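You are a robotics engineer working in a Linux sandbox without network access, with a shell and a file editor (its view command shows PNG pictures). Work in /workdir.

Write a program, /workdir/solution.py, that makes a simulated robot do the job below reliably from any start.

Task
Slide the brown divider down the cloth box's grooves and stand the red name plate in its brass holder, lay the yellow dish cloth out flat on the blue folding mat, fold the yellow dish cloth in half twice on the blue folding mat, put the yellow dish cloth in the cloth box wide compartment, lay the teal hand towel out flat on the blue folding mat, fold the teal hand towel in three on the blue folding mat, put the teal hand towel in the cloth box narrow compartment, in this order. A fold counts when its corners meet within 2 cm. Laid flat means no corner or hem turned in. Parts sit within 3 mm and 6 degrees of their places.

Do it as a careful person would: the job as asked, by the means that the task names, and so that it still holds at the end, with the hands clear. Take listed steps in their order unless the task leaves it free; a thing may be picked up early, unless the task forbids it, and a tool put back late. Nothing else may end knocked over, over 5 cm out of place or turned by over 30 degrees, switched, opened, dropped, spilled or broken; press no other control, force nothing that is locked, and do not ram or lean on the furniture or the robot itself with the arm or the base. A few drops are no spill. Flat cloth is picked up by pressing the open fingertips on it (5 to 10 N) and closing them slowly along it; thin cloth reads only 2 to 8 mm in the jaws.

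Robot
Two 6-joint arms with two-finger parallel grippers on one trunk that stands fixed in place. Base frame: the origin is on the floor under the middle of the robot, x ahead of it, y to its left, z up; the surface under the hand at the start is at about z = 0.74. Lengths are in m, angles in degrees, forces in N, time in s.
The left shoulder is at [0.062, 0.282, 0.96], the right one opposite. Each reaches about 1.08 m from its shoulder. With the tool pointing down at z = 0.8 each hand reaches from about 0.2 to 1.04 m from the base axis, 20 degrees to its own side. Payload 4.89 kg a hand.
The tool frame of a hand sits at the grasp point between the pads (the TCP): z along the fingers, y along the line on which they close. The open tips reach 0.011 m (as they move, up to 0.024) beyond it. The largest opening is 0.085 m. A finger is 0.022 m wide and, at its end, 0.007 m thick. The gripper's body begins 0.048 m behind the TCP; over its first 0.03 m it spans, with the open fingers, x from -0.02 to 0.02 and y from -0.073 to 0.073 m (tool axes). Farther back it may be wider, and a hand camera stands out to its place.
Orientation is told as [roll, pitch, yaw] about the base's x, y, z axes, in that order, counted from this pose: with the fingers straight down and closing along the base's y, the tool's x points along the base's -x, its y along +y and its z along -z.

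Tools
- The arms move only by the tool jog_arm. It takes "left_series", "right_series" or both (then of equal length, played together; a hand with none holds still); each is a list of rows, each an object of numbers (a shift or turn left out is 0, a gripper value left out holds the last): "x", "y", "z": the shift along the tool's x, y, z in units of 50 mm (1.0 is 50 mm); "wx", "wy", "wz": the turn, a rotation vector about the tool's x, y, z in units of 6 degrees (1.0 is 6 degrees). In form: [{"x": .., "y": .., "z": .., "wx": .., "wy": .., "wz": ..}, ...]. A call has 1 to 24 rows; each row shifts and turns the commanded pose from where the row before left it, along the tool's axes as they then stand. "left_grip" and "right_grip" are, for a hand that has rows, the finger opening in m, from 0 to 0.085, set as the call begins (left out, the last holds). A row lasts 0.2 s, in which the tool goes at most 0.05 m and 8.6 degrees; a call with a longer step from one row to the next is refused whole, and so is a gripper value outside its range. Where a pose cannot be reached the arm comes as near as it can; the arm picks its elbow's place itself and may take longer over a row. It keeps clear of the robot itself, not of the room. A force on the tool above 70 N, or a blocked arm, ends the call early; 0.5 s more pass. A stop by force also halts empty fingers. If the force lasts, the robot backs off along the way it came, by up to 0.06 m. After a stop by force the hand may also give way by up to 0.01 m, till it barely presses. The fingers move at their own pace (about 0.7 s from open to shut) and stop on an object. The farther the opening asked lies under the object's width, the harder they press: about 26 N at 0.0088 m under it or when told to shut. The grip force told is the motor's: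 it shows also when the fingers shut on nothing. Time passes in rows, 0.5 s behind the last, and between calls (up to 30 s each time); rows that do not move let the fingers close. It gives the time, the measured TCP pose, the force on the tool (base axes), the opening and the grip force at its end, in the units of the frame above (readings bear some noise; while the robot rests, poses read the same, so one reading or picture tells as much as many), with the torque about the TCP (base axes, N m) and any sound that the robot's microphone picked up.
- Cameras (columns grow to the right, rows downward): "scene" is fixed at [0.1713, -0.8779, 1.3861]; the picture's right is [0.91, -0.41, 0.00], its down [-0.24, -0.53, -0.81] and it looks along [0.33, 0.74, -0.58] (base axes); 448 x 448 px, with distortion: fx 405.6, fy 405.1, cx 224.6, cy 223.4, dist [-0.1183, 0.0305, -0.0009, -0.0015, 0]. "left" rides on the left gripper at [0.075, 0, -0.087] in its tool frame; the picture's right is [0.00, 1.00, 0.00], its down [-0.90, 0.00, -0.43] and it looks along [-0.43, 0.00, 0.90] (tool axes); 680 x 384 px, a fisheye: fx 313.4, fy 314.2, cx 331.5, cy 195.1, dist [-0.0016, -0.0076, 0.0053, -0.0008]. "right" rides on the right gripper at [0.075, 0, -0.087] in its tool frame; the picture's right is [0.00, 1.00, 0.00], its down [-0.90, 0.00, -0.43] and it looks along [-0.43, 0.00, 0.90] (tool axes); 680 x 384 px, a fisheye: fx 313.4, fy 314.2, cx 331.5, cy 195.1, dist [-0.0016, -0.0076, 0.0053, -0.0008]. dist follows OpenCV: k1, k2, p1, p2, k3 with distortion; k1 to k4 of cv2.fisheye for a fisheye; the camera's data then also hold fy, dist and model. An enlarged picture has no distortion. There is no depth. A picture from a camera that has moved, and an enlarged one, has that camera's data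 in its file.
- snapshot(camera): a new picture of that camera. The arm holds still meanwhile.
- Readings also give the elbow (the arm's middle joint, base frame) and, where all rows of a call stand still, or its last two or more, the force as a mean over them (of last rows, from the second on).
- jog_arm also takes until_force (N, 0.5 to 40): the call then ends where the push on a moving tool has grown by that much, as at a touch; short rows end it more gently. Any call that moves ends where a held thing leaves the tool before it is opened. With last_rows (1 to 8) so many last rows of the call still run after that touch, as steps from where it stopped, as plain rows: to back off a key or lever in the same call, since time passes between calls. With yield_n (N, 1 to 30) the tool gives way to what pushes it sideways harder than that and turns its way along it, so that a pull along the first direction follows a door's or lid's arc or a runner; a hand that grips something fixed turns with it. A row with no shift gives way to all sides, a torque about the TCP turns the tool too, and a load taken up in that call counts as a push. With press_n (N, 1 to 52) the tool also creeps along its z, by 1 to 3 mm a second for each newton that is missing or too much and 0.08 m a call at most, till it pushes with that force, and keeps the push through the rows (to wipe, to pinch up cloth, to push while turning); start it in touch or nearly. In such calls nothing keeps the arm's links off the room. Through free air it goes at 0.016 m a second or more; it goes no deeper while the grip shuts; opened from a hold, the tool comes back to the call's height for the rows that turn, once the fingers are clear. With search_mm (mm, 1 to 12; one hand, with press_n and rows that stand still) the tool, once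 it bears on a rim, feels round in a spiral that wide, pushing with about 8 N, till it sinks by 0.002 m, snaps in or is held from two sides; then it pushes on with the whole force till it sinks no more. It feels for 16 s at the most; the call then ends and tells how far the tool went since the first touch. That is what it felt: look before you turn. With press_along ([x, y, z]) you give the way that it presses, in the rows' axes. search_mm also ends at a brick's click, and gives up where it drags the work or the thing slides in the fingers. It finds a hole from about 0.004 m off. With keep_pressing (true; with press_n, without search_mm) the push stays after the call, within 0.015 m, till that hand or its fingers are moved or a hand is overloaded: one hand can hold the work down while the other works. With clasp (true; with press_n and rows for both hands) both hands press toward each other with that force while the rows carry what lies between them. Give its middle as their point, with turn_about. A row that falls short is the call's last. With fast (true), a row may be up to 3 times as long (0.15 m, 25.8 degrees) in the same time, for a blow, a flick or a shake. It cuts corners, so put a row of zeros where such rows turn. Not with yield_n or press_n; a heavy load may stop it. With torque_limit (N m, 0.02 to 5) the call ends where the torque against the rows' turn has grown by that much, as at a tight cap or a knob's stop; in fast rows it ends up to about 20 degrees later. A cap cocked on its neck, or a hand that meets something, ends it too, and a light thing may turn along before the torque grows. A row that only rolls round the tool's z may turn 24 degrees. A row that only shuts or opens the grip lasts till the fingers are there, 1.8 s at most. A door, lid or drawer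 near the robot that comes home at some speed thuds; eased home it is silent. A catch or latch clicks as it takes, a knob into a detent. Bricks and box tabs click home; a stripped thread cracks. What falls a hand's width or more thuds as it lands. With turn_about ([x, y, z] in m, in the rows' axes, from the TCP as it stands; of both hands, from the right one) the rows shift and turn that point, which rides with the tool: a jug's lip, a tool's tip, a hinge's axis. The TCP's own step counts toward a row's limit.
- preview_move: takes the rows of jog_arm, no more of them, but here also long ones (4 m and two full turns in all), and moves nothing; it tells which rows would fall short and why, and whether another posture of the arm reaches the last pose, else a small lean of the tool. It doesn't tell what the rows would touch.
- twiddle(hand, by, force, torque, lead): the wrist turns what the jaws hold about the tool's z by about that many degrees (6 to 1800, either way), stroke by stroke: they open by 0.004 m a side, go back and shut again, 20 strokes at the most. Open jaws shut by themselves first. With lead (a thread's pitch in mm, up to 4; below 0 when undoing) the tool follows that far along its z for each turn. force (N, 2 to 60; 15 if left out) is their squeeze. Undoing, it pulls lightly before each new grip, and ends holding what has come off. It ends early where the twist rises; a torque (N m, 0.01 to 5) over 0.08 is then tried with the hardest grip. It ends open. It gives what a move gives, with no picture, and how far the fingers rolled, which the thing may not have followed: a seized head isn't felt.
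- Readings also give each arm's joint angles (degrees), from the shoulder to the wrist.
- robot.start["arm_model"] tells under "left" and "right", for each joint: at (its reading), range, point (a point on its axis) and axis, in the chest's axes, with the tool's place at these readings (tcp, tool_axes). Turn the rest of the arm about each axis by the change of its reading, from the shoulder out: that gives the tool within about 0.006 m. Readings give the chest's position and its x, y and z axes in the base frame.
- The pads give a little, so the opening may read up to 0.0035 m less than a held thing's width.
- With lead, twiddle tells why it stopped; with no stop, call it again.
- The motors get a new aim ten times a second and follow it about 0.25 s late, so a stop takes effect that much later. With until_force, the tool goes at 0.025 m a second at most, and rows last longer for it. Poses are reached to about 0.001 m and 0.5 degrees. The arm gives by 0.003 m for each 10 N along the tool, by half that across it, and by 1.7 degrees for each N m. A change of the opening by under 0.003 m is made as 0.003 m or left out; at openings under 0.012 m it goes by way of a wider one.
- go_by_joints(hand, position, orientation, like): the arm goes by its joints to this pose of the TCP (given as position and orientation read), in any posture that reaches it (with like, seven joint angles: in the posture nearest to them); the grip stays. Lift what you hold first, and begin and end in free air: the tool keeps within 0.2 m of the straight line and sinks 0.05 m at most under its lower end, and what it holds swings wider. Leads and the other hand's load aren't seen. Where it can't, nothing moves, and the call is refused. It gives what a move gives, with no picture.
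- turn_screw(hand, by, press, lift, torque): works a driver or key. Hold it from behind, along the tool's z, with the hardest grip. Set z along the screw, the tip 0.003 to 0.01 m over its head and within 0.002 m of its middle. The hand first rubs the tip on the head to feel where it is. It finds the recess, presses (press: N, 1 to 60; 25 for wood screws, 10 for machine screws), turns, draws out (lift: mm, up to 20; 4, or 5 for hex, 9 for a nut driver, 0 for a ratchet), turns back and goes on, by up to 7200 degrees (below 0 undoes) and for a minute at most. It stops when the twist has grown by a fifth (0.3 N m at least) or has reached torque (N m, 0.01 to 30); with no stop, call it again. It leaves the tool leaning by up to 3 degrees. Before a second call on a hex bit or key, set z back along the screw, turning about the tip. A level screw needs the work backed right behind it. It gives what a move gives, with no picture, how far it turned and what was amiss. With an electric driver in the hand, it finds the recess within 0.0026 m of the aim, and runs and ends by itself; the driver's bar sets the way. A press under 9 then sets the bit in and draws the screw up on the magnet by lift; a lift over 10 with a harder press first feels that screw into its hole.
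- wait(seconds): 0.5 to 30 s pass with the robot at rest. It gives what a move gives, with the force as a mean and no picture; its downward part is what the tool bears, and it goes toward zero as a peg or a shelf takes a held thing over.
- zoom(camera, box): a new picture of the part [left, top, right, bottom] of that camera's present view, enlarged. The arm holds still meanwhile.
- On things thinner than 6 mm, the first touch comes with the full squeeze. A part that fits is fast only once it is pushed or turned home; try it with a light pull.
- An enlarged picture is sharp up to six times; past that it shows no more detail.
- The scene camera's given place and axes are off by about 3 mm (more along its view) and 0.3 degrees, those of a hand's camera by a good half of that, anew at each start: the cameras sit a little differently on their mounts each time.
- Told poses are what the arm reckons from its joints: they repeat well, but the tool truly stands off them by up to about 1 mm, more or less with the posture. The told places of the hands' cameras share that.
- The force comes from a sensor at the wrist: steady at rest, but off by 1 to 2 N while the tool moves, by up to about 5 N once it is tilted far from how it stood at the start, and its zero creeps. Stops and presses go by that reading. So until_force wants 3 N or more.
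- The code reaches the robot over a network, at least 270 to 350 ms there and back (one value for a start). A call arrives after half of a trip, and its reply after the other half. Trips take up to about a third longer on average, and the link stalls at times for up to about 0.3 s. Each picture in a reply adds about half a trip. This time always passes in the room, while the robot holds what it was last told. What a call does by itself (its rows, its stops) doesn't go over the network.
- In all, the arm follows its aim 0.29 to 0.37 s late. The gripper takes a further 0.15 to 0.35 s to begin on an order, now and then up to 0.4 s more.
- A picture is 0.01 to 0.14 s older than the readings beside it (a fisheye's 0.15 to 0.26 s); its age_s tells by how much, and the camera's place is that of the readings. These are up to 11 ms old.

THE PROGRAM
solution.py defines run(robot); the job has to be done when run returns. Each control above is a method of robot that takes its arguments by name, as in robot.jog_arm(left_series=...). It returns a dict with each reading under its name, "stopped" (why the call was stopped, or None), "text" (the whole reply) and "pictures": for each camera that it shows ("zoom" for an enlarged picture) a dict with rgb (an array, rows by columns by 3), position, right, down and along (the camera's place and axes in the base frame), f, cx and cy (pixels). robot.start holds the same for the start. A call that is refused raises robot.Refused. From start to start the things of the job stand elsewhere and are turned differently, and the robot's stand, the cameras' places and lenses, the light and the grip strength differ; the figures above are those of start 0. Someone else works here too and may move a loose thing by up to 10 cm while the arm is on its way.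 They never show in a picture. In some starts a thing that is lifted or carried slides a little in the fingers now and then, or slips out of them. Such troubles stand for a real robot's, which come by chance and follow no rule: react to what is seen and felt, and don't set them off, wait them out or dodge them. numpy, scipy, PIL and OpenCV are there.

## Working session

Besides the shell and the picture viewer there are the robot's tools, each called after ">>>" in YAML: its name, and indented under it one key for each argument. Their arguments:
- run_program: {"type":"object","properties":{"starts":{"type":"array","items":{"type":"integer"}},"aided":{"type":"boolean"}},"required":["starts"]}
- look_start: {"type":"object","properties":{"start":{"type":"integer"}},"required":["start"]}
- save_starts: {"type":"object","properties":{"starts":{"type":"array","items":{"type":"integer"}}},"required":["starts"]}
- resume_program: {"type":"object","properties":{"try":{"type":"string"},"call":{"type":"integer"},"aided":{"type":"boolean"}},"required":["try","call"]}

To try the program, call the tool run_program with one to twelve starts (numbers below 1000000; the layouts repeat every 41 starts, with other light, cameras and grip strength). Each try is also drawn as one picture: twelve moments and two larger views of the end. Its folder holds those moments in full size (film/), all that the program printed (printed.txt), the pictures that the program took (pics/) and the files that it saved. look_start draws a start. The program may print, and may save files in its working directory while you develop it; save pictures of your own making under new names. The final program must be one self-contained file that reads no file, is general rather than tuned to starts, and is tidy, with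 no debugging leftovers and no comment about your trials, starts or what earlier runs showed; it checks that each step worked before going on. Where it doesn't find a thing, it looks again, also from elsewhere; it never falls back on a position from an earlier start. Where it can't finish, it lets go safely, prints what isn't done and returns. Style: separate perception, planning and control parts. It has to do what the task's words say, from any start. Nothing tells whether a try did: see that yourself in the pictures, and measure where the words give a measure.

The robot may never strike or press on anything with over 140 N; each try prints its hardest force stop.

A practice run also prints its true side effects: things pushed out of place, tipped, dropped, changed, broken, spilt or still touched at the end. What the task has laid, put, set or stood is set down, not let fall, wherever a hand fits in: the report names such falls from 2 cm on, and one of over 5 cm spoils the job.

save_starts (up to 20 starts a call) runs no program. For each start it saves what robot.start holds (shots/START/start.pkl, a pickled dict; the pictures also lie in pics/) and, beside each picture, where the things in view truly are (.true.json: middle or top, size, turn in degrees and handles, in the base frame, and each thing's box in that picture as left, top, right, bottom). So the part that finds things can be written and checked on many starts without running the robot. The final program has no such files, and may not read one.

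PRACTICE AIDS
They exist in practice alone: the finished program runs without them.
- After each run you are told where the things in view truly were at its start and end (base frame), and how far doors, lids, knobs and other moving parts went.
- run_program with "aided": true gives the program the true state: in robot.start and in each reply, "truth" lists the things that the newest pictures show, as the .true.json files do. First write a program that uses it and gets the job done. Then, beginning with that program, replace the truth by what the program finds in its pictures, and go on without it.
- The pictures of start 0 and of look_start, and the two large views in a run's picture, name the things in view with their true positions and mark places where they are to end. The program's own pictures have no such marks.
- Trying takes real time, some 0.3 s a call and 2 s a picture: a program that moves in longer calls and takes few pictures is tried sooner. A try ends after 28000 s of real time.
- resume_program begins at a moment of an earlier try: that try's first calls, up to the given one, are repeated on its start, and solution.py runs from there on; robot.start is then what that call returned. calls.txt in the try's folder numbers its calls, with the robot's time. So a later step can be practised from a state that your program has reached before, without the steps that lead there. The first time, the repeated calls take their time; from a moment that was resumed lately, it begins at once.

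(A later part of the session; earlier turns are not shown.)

```bash
cd /workdir && cat src/30_control.py src/31_part_hands.py src/40_bench.py src/41_job_parts.py
```

```text
# =============================================================================
# Control
# =============================================================================

ROW_SECONDS, ROW_SHIFT, ROW_TURN, ROWS_PER_CALL = 0.2, 0.05, 6.0, 24


class Rig:
    """The robot's calls, in terms of poses and pictures."""

    def __init__(self, robot):
        self.robot = robot
        self.readings = dict(robot.start)
        self.cast = {hand: np.zeros(2) for hand in HANDS}
        self.mount = {hand: np.zeros(6) for hand in HANDS}
        self.lens = {}
        self.parking = {hand: self.pose(hand) for hand in HANDS}
        self.obstacles = []

    def _call(self, control, **arguments):
        reply = getattr(self.robot, control)(**arguments)
        self.readings.update(reply)
        return reply

    def pose(self, hand):
        turn = Rotation.from_euler("xyz", self.readings[hand + "_orientation"], degrees=True)
        pose = Pose.from_tool(np.array(self.readings[hand + "_position"], float), turn.as_matrix() @ TOOL_DOWN)
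        return replace(pose, yaw=wrap(pose.yaw, around=arm_plane(hand, pose)[0]), opening=self.opening(hand))

    def opening(self, hand):
        return self.readings[hand + "_opening"]

    def force(self, hand):
        return np.array(self.readings[hand + "_ft_force"], float)

    def steady_torque(self, hand):
        self.hold([hand], rows=2)
        return np.array(self.readings[hand + "_ft_torque"], float)

    def snapshot(self, hand):
        self.lens[hand] = self._call("snapshot", camera=hand)["pictures"][hand]
        return Picture(self.lens[hand], self.cast[hand], self.mount[hand])

    def close_up(self, hand, points):
        """An enlarged picture of the part of the view that holds the points."""
        if hand not in self.lens:
            self.snapshot(hand)
        pose = self.pose(hand)
        cos, sin = direction(CAMERA_TILT)
        right, down, along = np.array([[0, 1, 0], [-cos, 0, -sin], [-sin, 0, cos]]) @ pose.axes.T
        camera = Picture({**self.lens[hand], "position": pose.tcp + pose.axes @ CAMERA_MOUNT,
                          "right": right, "down": down, "along": along})
        pixels = camera.project(points)
        size = np.array(camera.rgb.shape[1::-1])
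        low = np.clip(np.floor(pixels.min(axis=0)), 0, size - 40)
        high = np.clip(np.ceil(pixels.max(axis=0)), low + 40, size)
        reply = self._call("zoom", camera=hand, box=[int(v) for v in (*low, *high)])
        return Picture(reply["pictures"]["zoom"], self.cast[hand], self.mount[hand])

    @staticmethod
    def _rows(poses):
        rows = []
        for before, after in zip(poses, poses[1:]):
            shift = before.axes.T @ (after.tcp - before.tcp) / ROW_SHIFT
            turn = Rotation.from_matrix(before.axes.T @ after.axes).as_rotvec(degrees=True) / ROW_TURN
            rows.append(dict(zip(("x", "y", "z", "wx", "wy", "wz"), map(float, (*shift, *turn)))))
        return rows

    @staticmethod
    def _steps(start, waypoints, speed):
        """The waypoints cut into steps of one row each, all hands in time with each other."""
        steps = []
        for goal in waypoints:
            count = 0
            for hand in goal:
                turn = np.hypot(goal[hand].yaw - start[hand].yaw, distance(goal[hand].lean, start[hand].lean))
                way = max(distance(goal[hand].tip, start[hand].tip), distance(goal[hand].tcp, start[hand].tcp))
                count = max(count, int(np.ceil(way / (speed * ROW_SECONDS) - 0.02)), int(np.ceil(turn / 7.5 - 0.02)))
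            steps += [{hand: start[hand].toward(goal[hand], k / count) for hand in goal} for k in range(1, count + 1)]
            start = goal
        return steps or [start]

    def move(self, *waypoints, speed=0.23, grip=None, **options):
        """Go through waypoints, each {hand: Pose}. Tells why the robot stopped early, if it did."""
        hands = list(waypoints[0])
        setbacks = 0
        while waypoints:
            start = {hand: self.pose(hand) for hand in hands}
            steps = self._steps(start, waypoints, speed)
            now = steps[:ROWS_PER_CALL]
            series = {hand: self._rows([start[hand]] + [step[hand] for step in now]) for hand in hands}
            stopped = self._jog(series, grip, options)
            if stopped:
                return stopped
            done = len(now)
            if not options and self.miss(now[-1]) > 0.012:
                setbacks += 1
                if setbacks > 2:
                    return "the arm fell short"
                done = min(range(done), key=lambda k: self.miss(now[k]))
            waypoints = steps[done:]
        return None

    def miss(self, goals):
        return max((distance(self.pose(hand).tip, goal.tip) for hand, goal in goals.items()), default=0.0)

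    def hold(self, hands, rows=1, grip=None, **options):
        """Stand still for some rows, to work the fingers or to press."""
        return self._jog({hand: [{"z": 0.0}] * rows for hand in hands}, grip, options)

    def _jog(self, series, grip, options):
        arguments = {hand + "_series": rows for hand, rows in series.items()}
        if grip is not None:
            grips = grip if isinstance(grip, dict) else dict.fromkeys(series, grip)
            arguments.update({hand + "_grip": float(opening) for hand, opening in grips.items()})
        return self._call("jog_arm", **arguments, **options)["stopped"]

    def shift(self, hands, xy=(0.0, 0.0), z=0.0, **options):
        return self.move({hand: self.pose(hand).shifted(xy, z) for hand in hands}, **options)

    def travel(self, goals, clear=TABLE_Z + 0.11, **options):
        """Go to the goals, parking a hand that has none. Tells whether the hands arrived."""
        starts = {hand: self.pose(hand) for hand in HANDS}
        if hand_gap(goals) < 0.5 * HAND_CLEARANCE:
            return False
        waypoints = route(starts, {**self.parking, **goals}, clear, self.obstacles)
        if "grip" in options and any(pose.tip[2] < TABLE_Z + 0.05 for pose in starts.values()):
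            self.move(waypoints.pop(0))
        self.move(*waypoints, **options)
        return self.miss(goals) < 0.006

    def touch_down(self, hand, goal, force):
        """Go slowly toward the goal till the hand bears on something. Tells how far short of the goal it stays."""
        way = unit(goal.tip - self.pose(hand).tip)
        self.move({hand: goal}, speed=0.02, until_force=force)
        return (goal.tip - self.pose(hand).tip) @ way


SEATING_FORCE = 9.0


class PartHand:
    """Picking up a part, carrying it and feeling it into its seat."""

    def __init__(self, rig, grasp):
        self.rig, self.grasp, self.hand = rig, grasp, grasp.hand

    def holding(self):
        return -0.0042 < self.rig.opening(self.hand) - self.grasp.width < 0.003

    def held_frame(self):
        pose = self.rig.pose(self.hand)
        axes = pose.axes @ self.grasp.axes.T
        return Frame(pose.tip - axes @ self.grasp.tip, axes)

    def take(self, frame, **others):
        """Feel down onto the part, more narrowly if a finger meets something, and grip it. Tells whether it is held."""
        rig, hand, grasp = self.rig, self.hand, self.grasp
        if not rig.travel({hand: grasp.pose(frame, back=APPROACH), **others}, grip={hand: grasp.opening}):
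            return False
        short = rig.touch_down(hand, grasp.pose(frame), 5.0)
        if short > 0.003:
            rig.move({hand: grasp.pose(frame, back=short + 0.002)}, grip=grasp.width + 0.006)
            short = rig.touch_down(hand, grasp.pose(frame), 8.0)
        if short < GRIP_DEPTH - 0.006:
            rig.hold([hand], grip=max(grasp.width - 0.015, 0.0))
        self.grasp = replace(grasp, tip=grasp.tip - short * grasp.axes[:, 2])
        return self.holding()

    def carry(self, frame, speed=0.2):
        goal = within_reach(self.hand, self.grasp.pose(frame), spare=0.004)
        return not self.rig.move({self.hand: goal}, speed=speed) and self.holding()

    def set_down(self, frame):
        self.carry(frame.raised(0.012), speed=0.1)
        self.rig.touch_down(self.hand, self.grasp.pose(frame.raised(-0.002)), 4.0)

    def feel_in(self, aim):
        """Lower the part past the rim in stages. Tells None if it went in; else the twist of what it caught on."""
        rig, hand = self.rig, self.hand
        rim = BOX_RIM_Z - BOX_FLOOR_Z
        self.carry(aim.raised(rim + 0.012), speed=0.1)
        free = rig.steady_torque(hand)
        for depth, force in ((0.0035, 4.0), (0.010, SEATING_FORCE), (0.018, SEATING_FORCE)):
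            short = rig.touch_down(hand, self.grasp.pose(aim.raised(rim - depth)), force)
            twist = (rig.steady_torque(hand) - free) @ aim.axes[:, 0]
            if short > 0.0027 or abs(twist) > 0.15:
                return twist
        rig.touch_down(hand, self.grasp.pose(aim.raised(-0.004)), SEATING_FORCE)
        return None

    def insert(self, seat):
        """Feel the part into its seat, shifting it away from where it catches. Tells whether it went in."""
        away = None
        for across, along in ((0, 0), (0, 1.4), (0, -1.4), (0, 2.8), (-3.5, 0), (3.5, 0), (0, -2.8), (0, 4.2)):
            twist = self.feel_in(seat.moved(np.array([across, along * (away or 0.0), 0.0]) / 1000.0))
            if twist is None or not self.holding():
                return self.holding()
            away = away or -np.copysign(1.0, twist)
        self.carry(seat.raised(BOX_RIM_Z - BOX_FLOOR_Z + 0.03), speed=0.1)
        return False

    def let_go(self):
        self.rig.hold([self.hand], grip=self.grasp.opening)
        self.rig.move({self.hand: self.grasp.pose(self.held_frame(), back=APPROACH)}, speed=0.1)


def press_home(rig, poses):
    """Push on a part's top edge. Tells how far above the poses it was felt at most."""
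    heights = []
    for pose in poses:
        rig.travel({FITTING_HAND: pose.shifted(z=0.03)}, clear=pose.tip[2] + 0.03, grip=0.0)
        heights.append(rig.touch_down(FITTING_HAND, pose.shifted(z=-0.005), SEATING_FORCE) - 0.005)
    return max(heights)


# =============================================================================
# The job
# =============================================================================


class Bench:
    """What is known of the work place, and looking for things on it."""

    def __init__(self, rig):
        self.rig = rig
        self.mat = self.box = None
        self.fitted = []

    def search(self, name, likely, spot, height=0.52, back=0.02):
        """Look from one place after another till `spot` finds the thing in a hand's picture."""
        for hand, pose in lookouts(likely, self.rig.obstacles, height, back):
            self.rig.travel({hand: pose})
            found = spot(self.rig.snapshot(hand))
            if found is not None:
                return found
        raise StepFailed(f"the {name} is not to be seen")

    def survey(self):
        """Find the mat and tune both hand cameras by its colour and its edges."""
        rig = self.rig
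        self.mat = self.search("blue folding mat", (0.5, 0.0), spot_mat, height=0.56)
        rig.parking = {hand: parking_pose(hand, self.mat) for hand in HANDS}
        rig.obstacles = room_obstacles(self.mat)
        pictures = {hand: [] for hand in HANDS}
        for poses in calibration_poses(self.mat):
            rig.travel(poses)
            for hand in HANDS:
                pictures[hand].append(rig.snapshot(hand))
        for hand in HANDS:
            rig.cast[hand] = colour_cast(pictures[hand][1], self.mat)
            balanced = [Picture(picture.data, rig.cast[hand]) for picture in pictures[hand]]
            rig.mount[hand], self.mat = mounting_error(balanced, self.mat)

    def find_box(self):
        rig = self.rig

        def measure(picture):
            rough = spot_box(picture, self.mat)
            if rough is None:
                return None
            rig.travel({FITTING_HAND: overhead_viewpoint(FITTING_HAND, at_height(rough.centre, TABLE_Z), 0.5, rig.obstacles)})
            return measure_box(rig.close_up(FITTING_HAND, at_height(rough.corners(0.03), BOX_RIM_Z)), rough)

        beside_mat = self.mat.world([0.0, -(MAT_SIZE[1] + BOX_SIZE[1]) / 2])
        self.box = self.search("cloth box", beside_mat if self.box is None else self.box.centre, measure)
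        rig.obstacles = room_obstacles(self.mat) + box_obstacles(self.box, self.fitted)
        return self.box

    def gauge_part(self, part, hand, points, **others):
        """Measure a part that lies within the points, from three sides."""
        pictures = []
        for view in stereo_viewpoints(hand, points[:, :2], points[:, 2].mean(), self.rig.obstacles, spread=0.45):
            self.rig.travel({hand: view, **others})
            pictures.append(self.rig.close_up(hand, points))
        return measure_part(part, pictures)

    def find_part(self, part, likely):
        """Where a part stands or lies."""
        def measure(picture):
            rough = spot_part(part, picture, self.mat)
            if rough is None:
                return None
            region = Rect.around(rough).corners(0.035)
            hand = FITTING_HAND if self.mat.local(rough)[:, 1].mean() < 0.12 else OTHER[FITTING_HAND]
            return self.gauge_part(part, hand, np.vstack([at_height(region, TABLE_Z), at_height(region, TABLE_Z + 0.06)]))

        return set_upright(self.search(part.name, likely, measure, height=0.42, back=0.2))


class PartJob:
    """Takes a part from wherever it stands or has fallen and fits it into the box."""

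    def __init__(self, bench, part):
        self.bench, self.rig, self.part = bench, bench.rig, part
        self.likely = bench.mat.world([0.6 * MAT_SIZE[0], -0.1])

    def fit(self):
        bench, rig, part = self.bench, self.rig, self.part
        for _ in range(9):
            seat = part.seat(bench.find_box())
            place = bench.find_part(part, self.likely)
            self.likely = place.centre[:2]
            started = part.offset(place, seat) < 0.006 and part.corners(place)[:, 2].max() < BOX_FLOOR_Z + part.height + 0.02
            if started and press_home(rig, pressing_poses(part, seat)) < 0.002:
                bench.fitted.append(part)
                return
            legs = plan_fitting(part, place, seat, bench.mat, rig.obstacles)
            if legs:
                self.bring_to_seat(legs)
            else:
                self.lay_on_mat(place)
        raise StepFailed(f"the {part.name} does not sit in its place")

    def carry(self, hand, goal):
        """Lift the held part and bring it over the goal. Tells whether it is still held."""
        lifted, over = carrying_frames(self.part, hand.held_frame(), goal, self.rig.obstacles)
        arrived = hand.carry(lifted, speed=0.1) and hand.carry(over)
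        self.likely = hand.held_frame().centre[:2]
        return arrived

    def fetch(self, leg):
        """Pick the part up and carry it over the leg's goal. Tells the hand; or None."""
        hand = PartHand(self.rig, leg.grasp)
        if hand.take(leg.start) and self.carry(hand, leg.goal):
            return hand
        self.give_up(hand)
        return None

    def give_up(self, hand):
        """Let go; what is still held is first lowered till it rests on something."""
        if hand.holding():
            self.rig.touch_down(hand.hand, self.rig.pose(hand.hand).at(TABLE_Z), 4.0)
        hand.let_go()

    def lay_on_mat(self, place):
        """Move a part that cannot go straight to its seat to where it is easy to take."""
        leg = plan_leg(self.part, place, lying_on(self.bench.mat), HANDS, self.rig.obstacles)
        if leg is None:
            raise StepFailed(f"the {self.part.name} lies where no hand can take it")
        hand = self.fetch(leg)
        if hand:
            hand.set_down(leg.goal)
            hand.let_go()

    def change_hands(self, giver, leg):
        """The other hand takes the part and carries it over the leg's goal. Tells that hand; or None."""
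        rig, taker = self.rig, PartHand(self.rig, leg.grasp)
        if not taker.take(leg.start, **{giver.hand: rig.pose(giver.hand)}):
            giver, taker = taker, giver
        giver.let_go()
        rig.travel({taker.hand: rig.pose(taker.hand)})
        if taker.hand == leg.grasp.hand and self.carry(taker, leg.goal):
            return taker
        self.give_up(taker)
        return None

    def bring_to_seat(self, legs):
        bench, part = self.bench, self.part
        hand = self.fetch(legs[0])
        if hand and len(legs) > 1:
            hand = self.change_hands(hand, legs[1])
        if hand is None:
            return
        seat = legs[-1].goal
        for _ in range(2):
            if box_stayed(self.rig.snapshot(hand.hand), bench.box):
                break
            seat = max(part.alike(part.seat(bench.find_box())), key=lambda frame: np.trace(frame.axes.T @ seat.axes))
            self.carry(hand, seat)
        if hand.holding() and hand.insert(seat):
            hand.let_go()
            return
        if hand.holding():
            self.carry(hand, Frame(lying_on(bench.mat).centre, seat.axes))
        self.give_up(hand)
```

```bash
cd /workdir && cat src/16_cloth.py src/32_cloth_hands.py src/42_job_cloth.py
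```

```text
# =============================================================================
# Perception: cloth
# =============================================================================

@dataclass(frozen=True)
class Cloth:
    name: str
    side: float
    sure_colour: object
    edge_colour: object


DISH_CLOTH = Cloth("yellow dish cloth", 0.284, is_yellow, is_yellowish)
HAND_TOWEL = Cloth("teal hand towel", 0.245, is_teal, is_tealish)


def cloth_mask(cloth, raster, image):
    """Where the cloth is in a top view; or None."""
    colours = chroma(image)
    sure = cv2.morphologyEx(np.uint8(cloth.sure_colour(*colours)), cv2.MORPH_CLOSE, raster.disc(0.003))
    core = raster.blob(sure, 0.008, 0.002)
    if core is None:
        return None
    near = cv2.dilate(np.uint8(core), raster.disc(0.014)) > 0
    return raster.blob(core | (near & cloth.edge_colour(*colours)), 0.0015, 0.002)


def weave(image, mask):
    """The cloth's fine pattern at even contrast, zero off the cloth."""
    inside = np.float32(cv2.erode(np.uint8(mask), np.ones((5, 5), np.uint8)))

    def smooth(values, sigma):
        return cv2.GaussianBlur(values * inside, (0, 0), sigma) / (cv2.GaussianBlur(inside, (0, 0), sigma) + 1e-4)

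    shade = np.log(image.sum(axis=2) + 10.0)
    detail = smooth(shade, 0.9) - smooth(shade, 3.0)
    return inside * detail / np.sqrt(smooth(detail ** 2, 3.0) + 1e-7)


def height_map(raster, pictures, images, masks, z):
    """The cloth's height over the plane z at each cell of the first view, by a plane sweep."""
    weaves = [weave(image, mask) for image, mask in zip(images, masks)]
    heights = np.arange(-0.006, 0.062, 0.001)
    eye = pictures[0].position
    agreement = []
    for height in heights:
        total, squares = weaves[0].copy(), weaves[0] ** 2
        for picture, pattern in zip(pictures[1:], weaves[1:]):
            other = picture.position
            shrink, grow = 1 - height / (eye[2] - z), 1 / (1 - height / (other[2] - z))
            corner = other[:2] + (eye[:2] + (raster.origin - eye[:2]) * shrink - other[:2]) * grow
            row, column = (corner - raster.origin) / raster.step
            warp = np.array([[shrink * grow, 0, column], [0, shrink * grow, row]])
            moved = cv2.warpAffine(pattern, warp, raster.shape[::-1], flags=cv2.INTER_CUBIC | cv2.WARP_INVERSE_MAP)
            total += moved
            squares += moved ** 2
        agreement.append(cv2.GaussianBlur(total ** 2 - squares, (0, 0), 0.003 / raster.step))
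    best = cv2.medianBlur(np.uint8(np.argmax(agreement, axis=0)), 7)
    return np.where(masks[0], heights[best], 0.0)


@dataclass
class Vertex:
    """A point where the cloth's outline turns outward."""
    index: int                # along the outline
    point: np.ndarray
    legs: tuple               # the outline's directions from it, ahead and back
    angle: float
    blunt: float              # how far the tip is rounded off
    height: float             # of the cloth just behind it
    bend: float               # how far its legs are from straight

    @property
    def inward(self):
        return unit(self.legs[0] + self.legs[1])

    @property
    def cornerness(self):
        """How much this looks like one of the cloth's own corners, lying free."""
        square = ramp(abs(self.angle - 90.0), 22.0, 8.0) * ramp(self.blunt, 0.004, 0.002)
        return square * (0.35 + 0.65 * ramp(self.height, 0.016, 0.007))


class ClothShape:
    """A cloth as it lies: outline, heights and the vertices of the outline."""

    def __init__(self, raster, mask, heights, eye, z):
        self.raster, self.mask, self.heights = raster, mask, heights
        self.seen = raster.outline(mask)
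        ahead = np.roll(self.seen, -4, axis=0) - np.roll(self.seen, 4, axis=0)
        self.inward = left_of(ahead.T).T / np.linalg.norm(ahead, axis=1, keepdims=True).clip(1e-9)
        rim = raster.read(heights, self.seen + 0.005 * self.inward)
        self.rim = ndimage.median_filter(rim, 11, mode="wrap")
        parallax = 1 - ndimage.gaussian_filter1d(self.rim.clip(0), 4, mode="wrap") / (eye[2] - z)
        self.outline = eye[:2] + (self.seen - eye[:2]) * parallax[:, None]
        self.area = cv2.contourArea(np.float32(self.outline))
        self.centre = raster.xy[mask].mean(axis=0)
        self.bounds = Rect.around(self.outline)
        self.turn = self._turning(10)
        peaks = (self.turn == ndimage.maximum_filter1d(self.turn, 25, mode="wrap")) & (self.turn > 28.0)
        self.vertices = [self._vertex(index) for index in np.flatnonzero(peaks)]

    def _turning(self, span):
        """Degrees by which the outline turns at each point, outward vertices positive."""
        before = self.seen - np.roll(self.seen, span, axis=0)
        after = np.roll(self.seen, -span, axis=0) - self.seen
        return np.degrees(np.arctan2(np.sum(left_of(before.T).T * after, axis=1), np.sum(before * after, axis=1)))

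    def _vertex(self, index):
        legs, bend = [], 0.0
        for way in (1, -1):
            points = self.seen.take(index + way * np.arange(4, 24), axis=0, mode="wrap")
            middle = points.mean(axis=0)
            along = unit(points[10:].mean(axis=0) - points[:10].mean(axis=0))
            bend = max(bend, np.abs((points - middle) @ left_of(along)).max())
            legs.append((middle, along))
        (_, ahead), (_, back) = legs
        apex = crossing(*legs)
        behind = self.mask & (np.linalg.norm(self.raster.xy - self.seen[index], axis=-1) < 0.03)
        return Vertex(index, self.outline[index], (ahead, back), abs(wrap(bearing(back) - bearing(ahead))),
                      float(np.linalg.norm(self.seen - apex, axis=1).min()),
                      float(np.percentile(self.heights[behind], 70)), bend)

    def edge_end(self, vertex, way):
        """Steps from a vertex to where the outline next kinks, in or out."""
        turn = self.turn.take(vertex.index + way * np.arange(len(self.seen) // 2), mode="wrap")
        kinks = np.flatnonzero((turn[15:] > 28.0) | (turn[15:] < -22.0)) + 15
        if not len(kinks):
            return len(turn)
        return int(kinks[0] + np.argmax(np.sign(turn[kinks[0]]) * turn[kinks[0]:kinks[0] + 14]))


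class Sheet:
    """The four straight sides that best fit an outline. Side k runs from corner k to corner k + 1."""

    def __init__(self, outline):
        self.outline = outline
        bounds = Rect.around(outline)
        self.corners = bounds.corners()
        for _ in range(2):
            lines = [self._line(side, 0.4 * bounds.size.min()) for side in range(4)]
            self.corners = np.array([crossing(lines[k - 1], lines[k]) for k in range(4)])
        self.centre = self.corners.mean(axis=0)
        self.lengths = np.linalg.norm(np.roll(self.corners, -1, axis=0) - self.corners, axis=1)

    def ends(self, side):
        return self.corners[side % 4], self.corners[(side + 1) % 4]

    def inward(self, side):
        start, end = self.ends(side)
        return left_of(unit(end - start))

    def side_facing(self, way):
        return min(range(4), key=lambda side: self.inward(side) @ way)

    def _line(self, side, band):
        start, end = self.ends(side)
        share = (self.outline - start) @ (end - start) / max(distance(start, end) ** 2, 1e-9)
        points = self.outline[(np.abs(share - 0.5) < 0.42) & ((self.outline - start) @ self.inward(side) < band)]
        if len(points) < 5:
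            return start, end - start
        line = cv2.fitLine(np.float32(1000 * points), cv2.DIST_HUBER, 0, 0.01, 0.001).ravel()
        return line[2:] / 1000.0, line[:2]

    def full_square(self, side):
        """The corners of the square of that size which holds the outline and runs along most of it."""
        def misfit(square):
            outside = square.overhang(self.outline[::4])
            return np.mean(np.log1p((outside / 0.0015) ** 2) + outside.clip(0) / 0.001)

        squares = [Rect(self.corners[k] + side / 2 * np.sign((self.centre - self.corners[k]) @ axes.T) @ axes,
                        np.array([side, side]), bearing(axes[0]))
                   for k in range(4) for axes in (np.array([self.inward(j), left_of(self.inward(j))]) for j in (k - 1, k))]
        best = min(squares, key=misfit)
        x, y, yaw = minimize(lambda p: misfit(Rect(best.centre + p[:2] / 200, best.size, best.yaw + p[2])), np.zeros(3),
                             method="Powell").x
        return Rect(best.centre + np.array([x, y]) / 200, best.size, best.yaw + yaw).corners()

    def missing(self, points):
        """How far each point lies outside the cloth."""
        border = np.float32(self.outline)
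        return np.array([-cv2.pointPolygonTest(border, tuple(map(float, point)), True) for point in points])

    @property
    def corner_dents(self):
        return self.missing(self.corners)

    @property
    def side_dents(self):
        return np.array([self.missing(np.linspace(*self.ends(side), 31)[3:-3]).max() for side in range(4)])


def measure_cloth(cloth, pictures, region, z):
    """The ClothShape in a region seen from several places; or None if a view lacks it."""
    coarse = Raster(region, 0.002)
    found = cloth_mask(cloth, coarse, coarse.view(pictures[0], z))
    if found is None:
        return None
    raster = Raster(coarse.xy[found], 0.0007, margin=0.025)
    images = [raster.view(picture, z) for picture in pictures]
    masks = [cloth_mask(cloth, raster, image) for image in images]
    if any(mask is None for mask in masks):
        return None
    return ClothShape(raster, masks[0], height_map(raster, pictures, images, masks, z), pictures[0].position, z)


def spot_cloth(cloth, picture, mat):
    """The rough outline of a cloth anywhere on the table; or None."""
    raster = Raster(mat.world([[-mat.size[0] / 2 - 0.01, -0.6], [0.42, 0.58]]), 0.002)
    mask = cloth_mask(cloth, raster, raster.view(picture, MAT_Z + 0.005))
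    return None if mask is None else raster.outline(mask, 0.005)

PINCH_FORCE, CREEP_FORCE, SMOOTHING_FORCE = 7.0, 5.0, 3.0


class ClothHands:
    """Pinching, carrying and releasing cloth."""

    def __init__(self, rig):
        self.rig = rig
        self.second_try = True

    def holding(self, hands):
        return all(0.0008 < self.rig.opening(hand) < 0.02 for hand in hands)

    def bear_down(self, hands, force):
        for rows in (5, 3, 3, 3):
            self.rig.hold(hands, rows=rows, press_n=force)
            if all(self.rig.force(hand)[2] > 0.6 * force for hand in hands):
                return

    def pinch(self, opened, shut):
        """Press the open fingers on the cloth and shut them, the hands creeping from one pose to the other."""
        rig = self.rig
        openings = {hand: pose.opening for hand, pose in opened.items()}
        if not rig.travel({hand: pose.shifted(z=0.005) for hand, pose in opened.items()}, grip=openings):
            return False
        creeping = any(distance(opened[hand].tip, shut[hand].tip) > 0.005 for hand in opened)
        force = CREEP_FORCE if creeping else PINCH_FORCE
        self.bear_down(opened, force)
        for share in (0.25, 0.5, 0.75, 1.0) if creeping else ():
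            rig.move({hand: pose.toward(shut[hand], share).at(rig.pose(hand).tip[2]) for hand, pose in opened.items()},
                     grip={hand: width + share * (0.013 - width) for hand, width in openings.items()},
                     speed=0.02, press_n=force)
        rig.hold(opened, rows=2, grip=0.0, press_n=force)
        empty = [hand for hand in opened if not self.holding([hand])]
        if len(empty) == 1 and len(opened) == 2 and creeping and self.second_try:
            hand = empty[0]
            note("RETRY")
            deeper = unit((shut[hand].tip - opened[hand].tip)[:2])
            pose = replace(shut[hand].shifted(0.006 * deeper, 0.008), lean=shut[hand].lean - (shut[hand].lean @ deeper) * deeper)
            rig.move({hand: pose})
            rig.hold(empty, grip=PINCH_OPENING)
            self.bear_down(empty, PINCH_FORCE)
            rig.hold(empty, rows=2, grip=0.0, press_n=PINCH_FORCE)
        if self.holding(opened):
            return True
        rig.hold(opened, rows=2, grip=openings, press_n=SMOOTHING_FORCE)
        return False

    def carry(self, path, speed=0.2):
        """Follow the path; tells whether the cloth is still held at its end."""
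        stopped = self.rig.move(*path, speed=speed)
        return not stopped and self.holding(path[0])

    def stretch(self, widest):
        """Draw the hands apart till the cloth between them is taut."""
        poses = {hand: self.rig.pose(hand) for hand in HANDS}
        line = (poses["left"].tip - poses["right"].tip)[:2]
        shift = unit(line) * max(widest - np.linalg.norm(line), 0.0) / 2
        self.rig.move({hand: pose.shifted(SIDE[hand] * shift) for hand, pose in poses.items()},
                      speed=0.025, until_force=3.0)
        return self.holding(HANDS)

    def release(self, hands, sweep=None):
        """Open the fingers; then either push the pinched ridge over by `sweep` or leave it as it falls."""
        rig = self.rig
        if sweep is None:
            rig.hold(hands, grip=PINCH_OPENING)
        else:
            rig.hold(hands, grip={hand: rig.opening(hand) + RELEASE_OPENING for hand in hands})
            rig.shift(hands, sweep, 0.006, speed=0.08)

    def turn_out(self, hands, way, z=MAT_Z):
        """Let go of a hem that was laid down curled back, turn it out and press it flat."""
        rig = self.rig
        rig.hold(hands, grip={hand: rig.opening(hand) + RELEASE_OPENING for hand in hands})
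        tracks = [scoop_track(pose, pose.tip[:2] + RELEASE_OPENING / 2 * way, way, 0.02, z) for pose in map(rig.pose, hands)]
        rig.move(*(dict(zip(hands, poses)) for poses in zip(*tracks)), speed=0.04)
        self.bear_down(hands, SMOOTHING_FORCE)

    def iron(self, starts, *path):
        """Push over what stands in the way of the shut fingertips, and press it flat at the path's end."""
        rig = self.rig
        if rig.travel(starts, clear=TABLE_Z + 0.06, grip=0.0):
            rig.move(*path, speed=0.04)
            self.bear_down(starts, SMOOTHING_FORCE)

    def put_down(self, mat):
        """Lay whatever a hand still holds down on the mat."""
        rig = self.rig
        hands = [hand for hand in HANDS if self.holding([hand])]
        if not hands:
            return
        middle = np.mean([rig.pose(hand).tip[:2] for hand in hands], axis=0)
        shift = mat.world(np.clip(mat.local(middle), -0.06, 0.06)) - middle
        goals = {hand: within_reach(hand, replace(rig.pose(hand).shifted(shift).at(MAT_Z + 0.02), lean=np.zeros(2)))
                 for hand in hands}
        rig.travel(goals)
        rig.hold(hands, grip=0.035)



class ClothJob:
    """Lays one cloth flat, folds it and stows it, looking at it after every move."""

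    def __init__(self, rig, mat, cloth):
        self.rig, self.mat, self.cloth = rig, mat, cloth
        self.hands = ClothHands(rig)
        self.site = replace(mat, centre=mat.world([0.0, -0.018]))
        self.shape = None

    def look(self, region=None, z=MAT_Z):
        """Measure the cloth from above, following it if it is not within the region."""
        rig = self.rig
        region = self.mat.corners(0.03) if region is None else region
        for _ in range(4):
            hand = "left" if region[:, 1].mean() > 0.0 else "right"
            views = stereo_viewpoints(hand, region, z)
            rig.travel({hand: views[0]})
            rough = spot_cloth(self.cloth, rig.snapshot(hand), self.mat)
            if rough is None:
                raise StepFailed(f"the {self.cloth.name} is not to be seen")
            frame = np.concatenate([rough + 0.02 * direction(angle) for angle in (0, 90, 180, 270)])
            in_view = rough[:, 0].min() > region[:, 0].min() and rough[:, 0].max() < region[:, 0].max()
            if in_view and abs(frame[:, 1].mean() - region[:, 1].mean()) < 0.1:
                break
            region = frame
        pictures = []
        for view in views:
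            if pictures:
                rig.move({hand: view})
            pictures.append(rig.close_up(hand, at_height(frame, z + 0.005)))
        self.shape = measure_cloth(self.cloth, pictures, frame, z)
        return self.shape

    def handle(self, pinches, tracks, speed=0.15):
        """Pinch and follow the tracks. Tells the hands that hold the cloth at the end; none if it got away."""
        path = assign_hands(tracks, self.rig.parking, self.rig.obstacles)
        if path is None or not self.hands.pinch(*path[:2]):
            return []
        if not self.hands.carry(path[2:], speed):
            self.hands.put_down(self.mat)
            return []
        return list(path[0])

    def stroke(self, action, tracks):
        """Drag or iron along one or two tracks, at once if the hands have room."""
        path = assign_hands(tracks, self.rig.parking, self.rig.obstacles)
        if path:
            action(*path)
        elif len(tracks) > 1:
            for track in tracks:
                self.stroke(action, [track])

    def spread(self, pinches, tracks):
        """Hang the cloth between both hands and lay it down turned over, so that the pinched hem ends on top."""
        hands = self.hands
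        if not self.handle([], tracks, 0.2):
            return False
        line = pinches[0].point - pinches[1].point
        way = np.sign(line[1]) * np.copysign(1.0, -left_of(line) @ sum(pinch.across for pinch in pinches))
        if hands.stretch(1.41 * self.cloth.side):
            laying = laying_path(self.cloth, {hand: self.rig.pose(hand) for hand in HANDS}, self.site, way)
            if hands.carry(laying[:1]) and hands.carry(laying[1:], 0.17):
                hands.turn_out(HANDS, way * self.site.axes[0])
                return True
        hands.put_down(self.mat)
        return False

    def lift_and_lay(self, tried, one_handed):
        """Lift the cloth by the most promising pinches not yet tried, and lay it down again."""
        for pinches in lifting_options(self.cloth, self.shape, one_handed):
            if any(len(old) == len(pinches) and all(min(distance(p.point, q.point) for q in old) < 0.015 for p in pinches)
                   for old in tried):
                continue
            track, way = dragging_track(self.cloth, pinches[0], self.site)
            tracks = [track] if len(pinches) == 1 else hanging_tracks(self.cloth, pinches, self.site)
            if not assign_hands(tracks, self.rig.parking, self.rig.obstacles):
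                continue
            if len(pinches) == 2:
                return [] if self.spread(pinches, tracks) else tried + [pinches]
            holders = self.handle(pinches, tracks, 0.2)
            if holders:
                self.hands.turn_out(holders, way)
            return [] if holders else tried + [pinches]
        raise StepFailed(f"the {self.cloth.name} offers no edge to take it by")

    def lies_flat(self):
        return (self.shape.area > 0.96 * self.cloth.side ** 2 and not smoothing_tracks(self.cloth, self.shape)
                and self.mat.overhang(self.shape.outline).max() < 0.0)

    def smooth(self):
        tracks = smoothing_tracks(self.cloth, self.shape)
        if self.shape.area > 0.88 * self.cloth.side ** 2 and 0 < len(tracks) <= 9:
            note("smooth%d" % len(tracks))
            REC['last']['pinches'] += [(t[0].tip[:2], direction(t[0].yaw)) for t in tracks]; _dump()
            for track in tracks:
                self.stroke(self.hands.iron, [track])
            self.look()

    def flatten(self):
        tried, areas = [], [0.0, 0.0]
        for _ in range(5):
            if self.lies_flat():
                return
            areas.append(self.shape.area / self.cloth.side ** 2)
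            stuck = areas[-1] < 0.55 and max(areas[-2:]) < areas[-3] + 0.03
            if stuck:
                areas = [0.0, 0.0]
            tried = self.lift_and_lay(tried, stuck)
            self.look()
            self.smooth()
        if not self.lies_flat():
            raise StepFailed(f"the {self.cloth.name} does not lie flat")
```

```bash
cd /workdir && cat src/26_plan_cloth.py; cat dev/t17.py
```

```text
# =============================================================================
# Planning: cloth
# =============================================================================

LAYER = 0.0013                        # thickness of one layer of cloth
PINCH_OPENING, RELEASE_OPENING = 0.048, 0.022
CORNER_BITE, EDGE_BITE = 0.035, 0.042
SIDE_INSET = 0.028
LEAST_PINCH_GAP = 0.10


@dataclass
class Pinch:
    """The fingertips gather a ridge of cloth at `point` as they shut along `across`.

    From an edge, the inner finger stays where it is and the outer one sweeps all layers up against it.
    """
    point: np.ndarray
    across: np.ndarray
    opening: float = PINCH_OPENING
    layers: int = 1
    from_edge: bool = False

    @classmethod
    def at_edge(cls, edge, inward, bite=CORNER_BITE, layers=1):
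        return cls(edge + (bite - 0.005) * inward, inward, bite + 0.008, layers, from_edge=True)

    @property
    def yaw(self):
        return bearing(self.across) + 90.0

    @property
    def poses(self):
        """The hand with open fingers and with shut ones."""
        shut = self.held(self.point, self.layers * LAYER)
        if not self.from_edge:
            return [replace(shut, opening=self.opening), shut]
        lean = -0.85 * self.layers * self.across      # so that the outer fingertip reaches the mat
        opened = replace(shut.shifted((0.005 - self.opening / 2) * self.across), opening=self.opening, lean=lean)
        return [opened, replace(shut, lean=lean - 2.2 * self.across)]

    def held(self, xy, height, turn=0.0, lean=(0.0, 0.0)):
        return Pose(at_height(xy, MAT_Z + height), self.yaw + turn, np.array(lean))


def vertex_pinch(vertex, toward):
    """A pinch at a vertex, across the leg that points most nearly toward a place."""
    if not 68.0 < vertex.angle < 125.0:
        return Pinch.at_edge(vertex.point, vertex.inward)
    way = int(np.argmax([leg @ (toward - vertex.point) for leg in vertex.legs]))
    inset = FINGER_HALF_WIDTH + 0.005 + 0.01 * ramp(vertex.angle, 88.0, 68.0)
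    return Pinch.at_edge(vertex.point + inset * vertex.legs[way], left_of(vertex.legs[way]) * (1, -1)[way])


def opening_pairs(cloth, shape):
    """Pairs of pinches by which the lifted cloth should fall more open, as (merit, pinches)."""
    options = []
    count = len(shape.outline)
    for vertex, way in product(shape.vertices, (1, -1)):
        steps = shape.edge_end(vertex, way)
        end = (vertex.index + way * steps) % count
        rim = shape.rim.take(vertex.index + way * np.arange(min(steps, 80)), mode="wrap")
        hem = vertex.cornerness * (0.4 + 0.6 * ramp(np.median(rim), 0.014, 0.006))
        length = distance(vertex.point, shape.outline[end])
        if length > cloth.side + 0.015:
            continue
        mates = [v for v in shape.vertices if abs(wrap(v.index - end, period=count)) < 8]
        if mates:
            merit = hem * (1.0 + 2.0 * ramp(length, 0.1, cloth.side) + mates[0].cornerness)
            mate = vertex_pinch(mates[0], vertex.point)
        else:
            end = (end - way * 20) % count
            merit = hem * (1.0 + 2.0 * ramp(length - 0.02, 0.1, cloth.side))
            mate = Pinch.at_edge(shape.outline[end], shape.inward[end])
        options.append((merit, [vertex_pinch(vertex, shape.outline[end]), mate]))
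    for first, second in combinations(shape.vertices, 2):
        length = distance(first.point, second.point)
        merit = sum(0.4 * v.cornerness + 0.15 * ramp(v.blunt, 0.005, 0.002) for v in (first, second))
        merit += 0.4 * ramp(length, 0.1, 0.3)
        if length < cloth.side + 0.015:
            merit += 1.2 * first.cornerness * second.cornerness
        options.append((merit, [vertex_pinch(first, second.point), vertex_pinch(second, first.point)]))
    return options


def hem_pairs(cloth, shape):
    """Pairs of pinches at the ends of each side of a cloth that lies mostly open, as (merit, pinches)."""
    corners = [min(shape.vertices, key=lambda v: distance(v.point, corner) - 0.03 * v.cornerness + 4 * v.blunt)
               for corner in shape.bounds.corners()]
    options = []
    for first, second in zip(corners, corners[1:] + corners[:1]):
        merit = 3.0 * ramp(distance(first.point, second.point), 0.7 * cloth.side, 0.97 * cloth.side)
        merit += first.cornerness + second.cornerness + 0.3 * abs(unit(first.point - second.point)[1])
        options.append((merit, [vertex_pinch(first, second.point), vertex_pinch(second, first.point)]))
    return options


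def triangle_pairs(cloth, shape):
    """For a cloth folded along a diagonal: an end of the fold, and the upper of the two corners opposite it."""
    first, second = max(combinations(shape.vertices, 2), key=lambda pair: distance(pair[0].point, pair[1].point))
    if distance(first.point, second.point) < 1.1 * cloth.side:
        return []
    options = []
    for apex, end in product(shape.vertices, (first, second)):
        if min(distance(apex.point, first.point), distance(apex.point, second.point)) > 0.6 * cloth.side:
            upper = Pinch(apex.point + (PINCH_OPENING / 2 + 0.016) * apex.inward, apex.inward, layers=2)
            options.append((4.5 * apex.cornerness, [upper, vertex_pinch(end, apex.point)]))
    return options


def lifting_options(cloth, shape, one_handed):
    """Sets of one or two pinches to lift a cloth by and lay it down more open, the most promising first."""
    if shape.area > 0.66 * cloth.side ** 2:
        pairs = hem_pairs(cloth, shape)
    else:
        pairs = opening_pairs(cloth, shape) + triangle_pairs(cloth, shape)
    options = [(merit, pinches) for merit, pinches in pairs
               if distance(pinches[0].point, pinches[1].point) >= LEAST_PINCH_GAP and not one_handed]
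    options += [(0.5 * vertex.cornerness + 0.1 * ramp(vertex.blunt, 0.005, 0.002), [Pinch.at_edge(vertex.point, vertex.inward)])
                for vertex in shape.vertices]
    return [pinches for _, pinches in sorted(options, key=lambda option: -option[0])]


def dragging_track(cloth, pinch, site):
    """Let the cloth hang from one pinch, then draw it across the site with its hollow side up."""
    turn = wrap(site.yaw - 90.0 - bearing(pinch.across), period=180.0)
    way = direction(bearing(pinch.across) + turn)
    places = [(-0.19, 1.27 * cloth.side), (-0.19, 1.1 * cloth.side), (0.08, 0.03), (0.11, 0.005)]
    return (pinch.poses + [pinch.held(pinch.point, 0.18)]
            + [pinch.held(site.world([-0.03, 0.0]) + along * way, height, turn) for along, height in places]), way


def hanging_tracks(cloth, pinches, site):
    """Lift the cloth by two pinches till it hangs over the site, the hands side by side."""
    line = pinches[0].point - pinches[1].point
    middle = pinches[1].point + line / 2
    turn = wrap(site.yaw + 90.0 - bearing(line), period=180.0)
    height = cloth.side + 0.02
    tracks = []
    for pinch, sign in zip(pinches, (1, -1)):
        twist = turn + wrap(bearing(line) - pinch.yaw, period=180.0)
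        track = pinch.poses
        for share, z in ((0.0, 0.08), (0.25, 0.2), (0.5, height), (0.75, height), (1.0, height)):
            xy = middle + share * (site.world([-0.03, 0.0]) - middle)
            xy = xy + sign * np.linalg.norm(line) / 2 * direction(bearing(line) + share * turn)
            track.append(pinch.held(xy, z, share * twist))
        tracks.append(track)
    return tracks


def laying_path(cloth, hanging, site, way):
    """From hanging taut between the hands, draw the cloth down onto the site, away from the robot if way is 1."""
    gap = distance(hanging["left"].tip, hanging["right"].tip) - 0.003
    middle = max(0.0, gap / 2 - 0.135)
    end = cloth.side / 2 - CORNER_BITE
    profile = [(end - cloth.side - 0.015, cloth.side), (end - cloth.side - 0.005, cloth.side - 0.05), (end - 0.03, 0.022), (end, 0.005)]
    return [{hand: within_reach(hand, replace(pose, tip=at_height(site.world([way * x, middle + SIDE[hand] * gap / 2]),
                                                                  MAT_Z + z)), spare=0.008)
             for hand, pose in hanging.items()} for x, z in profile]


def scoop_track(pose, hem, way, flap, z=MAT_Z):
    """A fingertip takes the hem of a flap that lies turned back on the cloth, and lifts it over its crease."""
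    profile = [(0.0, 0.004), (0.5, 0.004 + 0.45 * flap), (1.1, 0.004 + 0.5 * flap), (1.7, 0.003)]
    return [replace(pose, tip=at_height(hem + share * flap * way, z + height)) for share, height in profile]


def stroke_track(start, end, z):
    """Shut fingertips go from start to end at one height, their broad side ahead."""
    yaw = bearing(end - start) + 90.0
    return [Pose(at_height(point, z), yaw) for point in (start, end)]


def smoothing_tracks(cloth, shape):
    """Strokes that turn out the corners and the hems of a nearly flat cloth, the worst first."""
    square = Sheet(shape.outline).full_square(cloth.side)
    border = np.concatenate([np.linspace(start, end, 6)[:-1] for start, end in zip(square, np.roll(square, -1, axis=0))])
    strokes = []
    for count, point in enumerate(border):
        index = np.linalg.norm(shape.outline - point, axis=1).argmin()
        crease, corner = shape.outline[index], count % 5 == 0
        flap = distance(point, crease)
        if flap < 0.006 or (crease - point) @ shape.inward[index] < 0.0:
            continue
        way = unit(point - crease)
        if corner:
            crease = crease + left_of(way) * np.clip(left_of(way) @ (square.mean(axis=0) - crease) / 14, -0.01, 0.01)
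        flap = max(flap, 0.016)
        hem = crease - (flap + FINGERTIP) * way
        start = Pose(at_height(hem - 0.008 * way, MAT_Z + 0.004), bearing(way) + 90.0)
        strokes.append((flap + corner, [start] + scoop_track(start, hem, way, flap + 0.005)))
    return [track for _, track in sorted(strokes, key=lambda stroke: -stroke[0])]


def crease_pinches(sheet, side, share, layers, opening=PINCH_OPENING):
    """Pinches at both ends of the line that runs along a side, that share of the way to the opposite one."""
    near, far = np.array(sheet.ends(side)), np.array(sheet.ends(side + 2))[::-1]
    start, end = near + share * (far - near)
    along = unit(end - start)
    return [Pinch(point, left_of(along), opening, layers) for point in (start + SIDE_INSET * along, end - SIDE_INSET * along)]


def landing_profile(length, ridge):
    """Places (ahead of the middle of where it is to lie, height, lean) that lay a hanging fold down."""
    hang = length - ridge
    end = length / 2 - ridge
    return [(end - hang - 0.05, hang + 0.025, 0.0), (end - hang - 0.035, hang + 0.002, 0.0),
            (end - hang + 0.005, hang - 0.02, 5.0), (end - 0.02, 0.022, 25.0), (end, 0.011, 30.0)]


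def halving(sheet, side, layers, goal, opening=PINCH_OPENING):
    """Lift the cloth by its middle line so that the halves hang together, and lay it down, that side trailing."""
    pinches = crease_pinches(sheet, side, 0.5, layers, opening)
    length = (sheet.lengths[side - 1] + sheet.lengths[(side + 1) % 4]) / 4
    middle = (pinches[0].point + pinches[1].point) / 2
    turn = wrap(goal.yaw - bearing(pinches[0].across), period=90.0)
    way = direction(bearing(pinches[0].across) + turn)
    tracks = []
    for pinch, sign in zip(pinches, (1, -1)):
        base = goal.centre + sign * distance(pinch.point, middle) * left_of(way)
        tracks.append(pinch.poses + [pinch.held(pinch.point, length + 0.015)]
                      + [pinch.held(base + x * way, z, turn, lean * way) for x, z, lean in landing_profile(length, opening / 2)])
    return pinches, tracks, way


def arc_track(pinch, goal, rise, last_height, last_lean=0.0):
    """Pinch, then go to the goal in an arc."""
    travel = goal - pinch.point
    arc = [((1 - direction(angle)[0]) / 2, direction(angle)[1]) for angle in np.linspace(0.0, 180.0, 9)[1:]]
    return pinch.poses + [pinch.held(pinch.point + share * travel, rise * lift + last_height * share,
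                                     lean=last_lean * share * unit(travel)) for share, lift in arc]


def pleating(sheet, side, lean=15.0):
    """Lift the line a third in from a side and lay it on the opposite hem, which folds the cloth in three."""
    pinches = crease_pinches(sheet, side, 1 / 3, 1)
    hems = crease_pinches(sheet, side, 1.0, 1)
    tracks = [arc_track(pinch, hem.point - 0.008 * pinch.across - pinch.opening / 2 * pinch.across, 0.04, 0.012, lean) for pinch, hem in zip(pinches, hems)]
    return pinches, tracks, pinches[0].across


def edge_pinch(sheet, side, offset, layers, bite=EDGE_BITE):
    """A pinch of all layers from a side, `offset` from its middle, taking in whatever sticks out there."""
    middle, inward = np.mean(sheet.ends(side), axis=0), sheet.inward(side)
    along = -left_of(inward)
    beside = sheet.outline[np.abs((sheet.outline - middle) @ along - offset) < FINGER_HALF_WIDTH]
    edge = middle + offset * along + np.min((beside - middle) @ inward) * inward
    return Pinch.at_edge(edge, inward, bite, layers)


def flipping(sheet, side):
    """Turn one end of a doubled cloth over onto the other."""
    offsets = (sheet.lengths[side] / 2 - 0.024) * np.array([-1.0, 1.0])
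    pinches = [edge_pinch(sheet, side, offset, 2) for offset in offsets]
    goals = [edge_pinch(sheet, side + 2, -offset, 2, EDGE_BITE - 0.008).point for offset in offsets]
    return pinches, [arc_track(pinch, goal, 0.075, 0.017) for pinch, goal in zip(pinches, goals)], pinches[0].across


def stowing(sheet, side, layers, compartment):
    """Take a folded cloth by one side, turn that side to the box and draw the cloth in over the wall."""
    pinch = edge_pinch(sheet, side, 0.0, layers)
    tail = (sheet.lengths[side - 1] + sheet.lengths[(side + 1) % 4]) / 2 - EDGE_BITE
    turn = wrap(compartment.yaw + 90.0 - bearing(pinch.across))
    pivot = pinch.point + tail / 2 * pinch.across
    wall = compartment.size[1] / 2
    lined_up = compartment.world([0.0, max(compartment.local(pivot)[1], wall + 0.06 + tail / 2)])
    track = pinch.poses
    for share in np.linspace(0.0, 1.0, 5):
        xy = pivot + share * (lined_up - pivot) - tail / 2 * direction(bearing(pinch.across) + share * turn)
        track.append(pinch.held(xy, 0.03 + 0.02 * share, share * turn))
    end = max(EDGE_BITE / 2 - tail / 2 - 0.03, EDGE_BITE + 0.002 - wall)
    places = ((wall + 0.03, 0.065), (wall - 0.03, 0.06), (end + 0.03, 0.035), (end, 0.026), (end + 0.012, 0.012))
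    return [pinch], [track + [pinch.held(compartment.world([0.0, y]), z, turn) for y, z in places]], -compartment.axes[1]


def stowing_crosswise(sheet, side, offsets, compartment):
    """Take a folded strip by a long side, lift it over the wall and lay it down in the compartment."""
    pinches = [edge_pinch(sheet, side, offset, 3, CORNER_BITE) for offset in offsets]
    middle = np.mean([pinch.point for pinch in pinches], axis=0)
    turn = wrap(compartment.yaw - bearing(pinches[0].across), period=180.0)
    way = -direction(bearing(pinches[0].across) + turn)
    end = (sheet.lengths[side - 1] + sheet.lengths[(side + 1) % 4]) / 4 - CORNER_BITE + 0.005
    places = ((end - 0.03, 0.115), (end - 0.03, 0.065), (end + 0.012, 0.024), (end + 0.004, 0.012))
    return pinches, [pinch.poses + [pinch.held(pinch.point + 0.02 * pinch.across, 0.115)]
                     + [pinch.held(compartment.centre + offset * left_of(way) + x * way, z, turn) for x, z in places]
                     for pinch, offset in zip(pinches, offsets)], way
def collect(rig,mat,box):
    out={'cal':[],'mat':(mat.centre,mat.size,mat.yaw)}
    def rec(p,h): return dict(p.data,truth=rig.readings.get('truth'),tcp=rig.pose(h).tcp,axes=rig.pose(h).axes,hand=h,cast=rig.cast[h])
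    for x,z,yaws in ((-0.06,0.95,(-90,0,90)),(-0.12,0.84,(90,0,-90))):
        for yaw in yaws:
            rig.move({h:Pose(at_height(mat.world([x,0.17*SIDE[h]]),z),float(yaw)) for h in HANDS})
            out['cal']+=[rec(rig.snapshot(h),h) for h in HANDS]
    def shot(name,eye,target,pts,yaw=0.0):
        rig.travel({'right':within_reach('right',viewpoint(np.array(eye),np.array(target),yaw))})
        out[name]=rec(rig.close_up('right',pts),'right')
    t=at_height(box.centre,0.776)
    shot('box',t+[-0.06,0,0.47],t-[0.01,0,0],at_height(box.corners(0.03),0.776))
    t=at_height(box.world([0.1635,0]),0.776)
    shot('holder',t+[-0.02,0,0.2],t,at_height(Rect(t[:2],np.array([.06,.1]),0.0).corners(),0.776))
    t=at_height(mat.world([0.26,-0.07]),0.78)
    shot('rest',t+[-0.17,0,0.27],t,at_height(Rect(t[:2],np.array([.26,.48]),0.0).corners(),0.77))
    pickle.dump(out,open('rigid.pkl','wb'))
@guarded
def run(robot):
    rig,mat,box=setup(robot)
    collect(rig,mat,box)
    key=KEYS.get(round(robot.start['left_position'][0]*1e4),0)
    cloth=DISH_CLOTH if key%2==0 else HAND_TOWEL
    J=begin(rig,mat,cloth);H=J.hands
    try: J.flatten()
    except StepFailed as e: print('FAILED',e)
    if J.shape.area<0.9*cloth.side**2: return
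    H.second_try=False
    near=lambda: J.look(Rect(J.site.centre,np.array([.3,.3]),0.0).corners(0.02))
    if cloth is DISH_CLOTH:
        sheet=Sheet(J.shape.outline);note('fold1')
        p,t,w=halving(sheet,sheet.side_facing([0,1]),1,J.site);hs=J.handle(p,t);hs and H.release(hs,0.03*w);near()
        sheet=Sheet(J.shape.outline);note('fold2')
        p,t,w=flipping(sheet,sheet.side_facing([-1,0]));hs=J.handle(p,t,0.1);hs and H.turn_out(hs,w,MAT_Z+0.007);near()
        comp=Rect(box.world([0.06,0]),np.array([.179,.284]),0.0)
        sheet=Sheet(J.shape.outline);note('stow')
        p,t,w=stowing(sheet,sheet.side_facing([-1,0]),4,comp)
    else:
        sheet=Sheet(J.shape.outline);note('pleat')
        p,t,w=pleating(sheet,sheet.side_facing([1,0]));hs=J.handle(p,t,0.1);hs and H.release(hs,0.035*w);near()
        comp=Rect(box.world([-0.0935,0]),np.array([.113,.284]),0.0)
        sheet=Sheet(J.shape.outline);note('stow')
        p,t,w=stowing_crosswise(sheet,sheet.side_facing([1,0]),(0.0,) if key%4==1 else (-0.08,0.08),comp)
    hs=J.handle(p,t,0.1);hs and rig.hold(hs,grip=0.035)
    J.look(comp.corners(0.02),BOX_FLOOR_Z);note('dab')
    J.stroke(H.iron,[stroke_track(tr[-1].tip[:2]+0.005*w,tr[-1].tip[:2]+0.006*w,BOX_FLOOR_Z+0.008) for tr in t])
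    J.look(comp.corners(0.02),BOX_FLOOR_Z)
```

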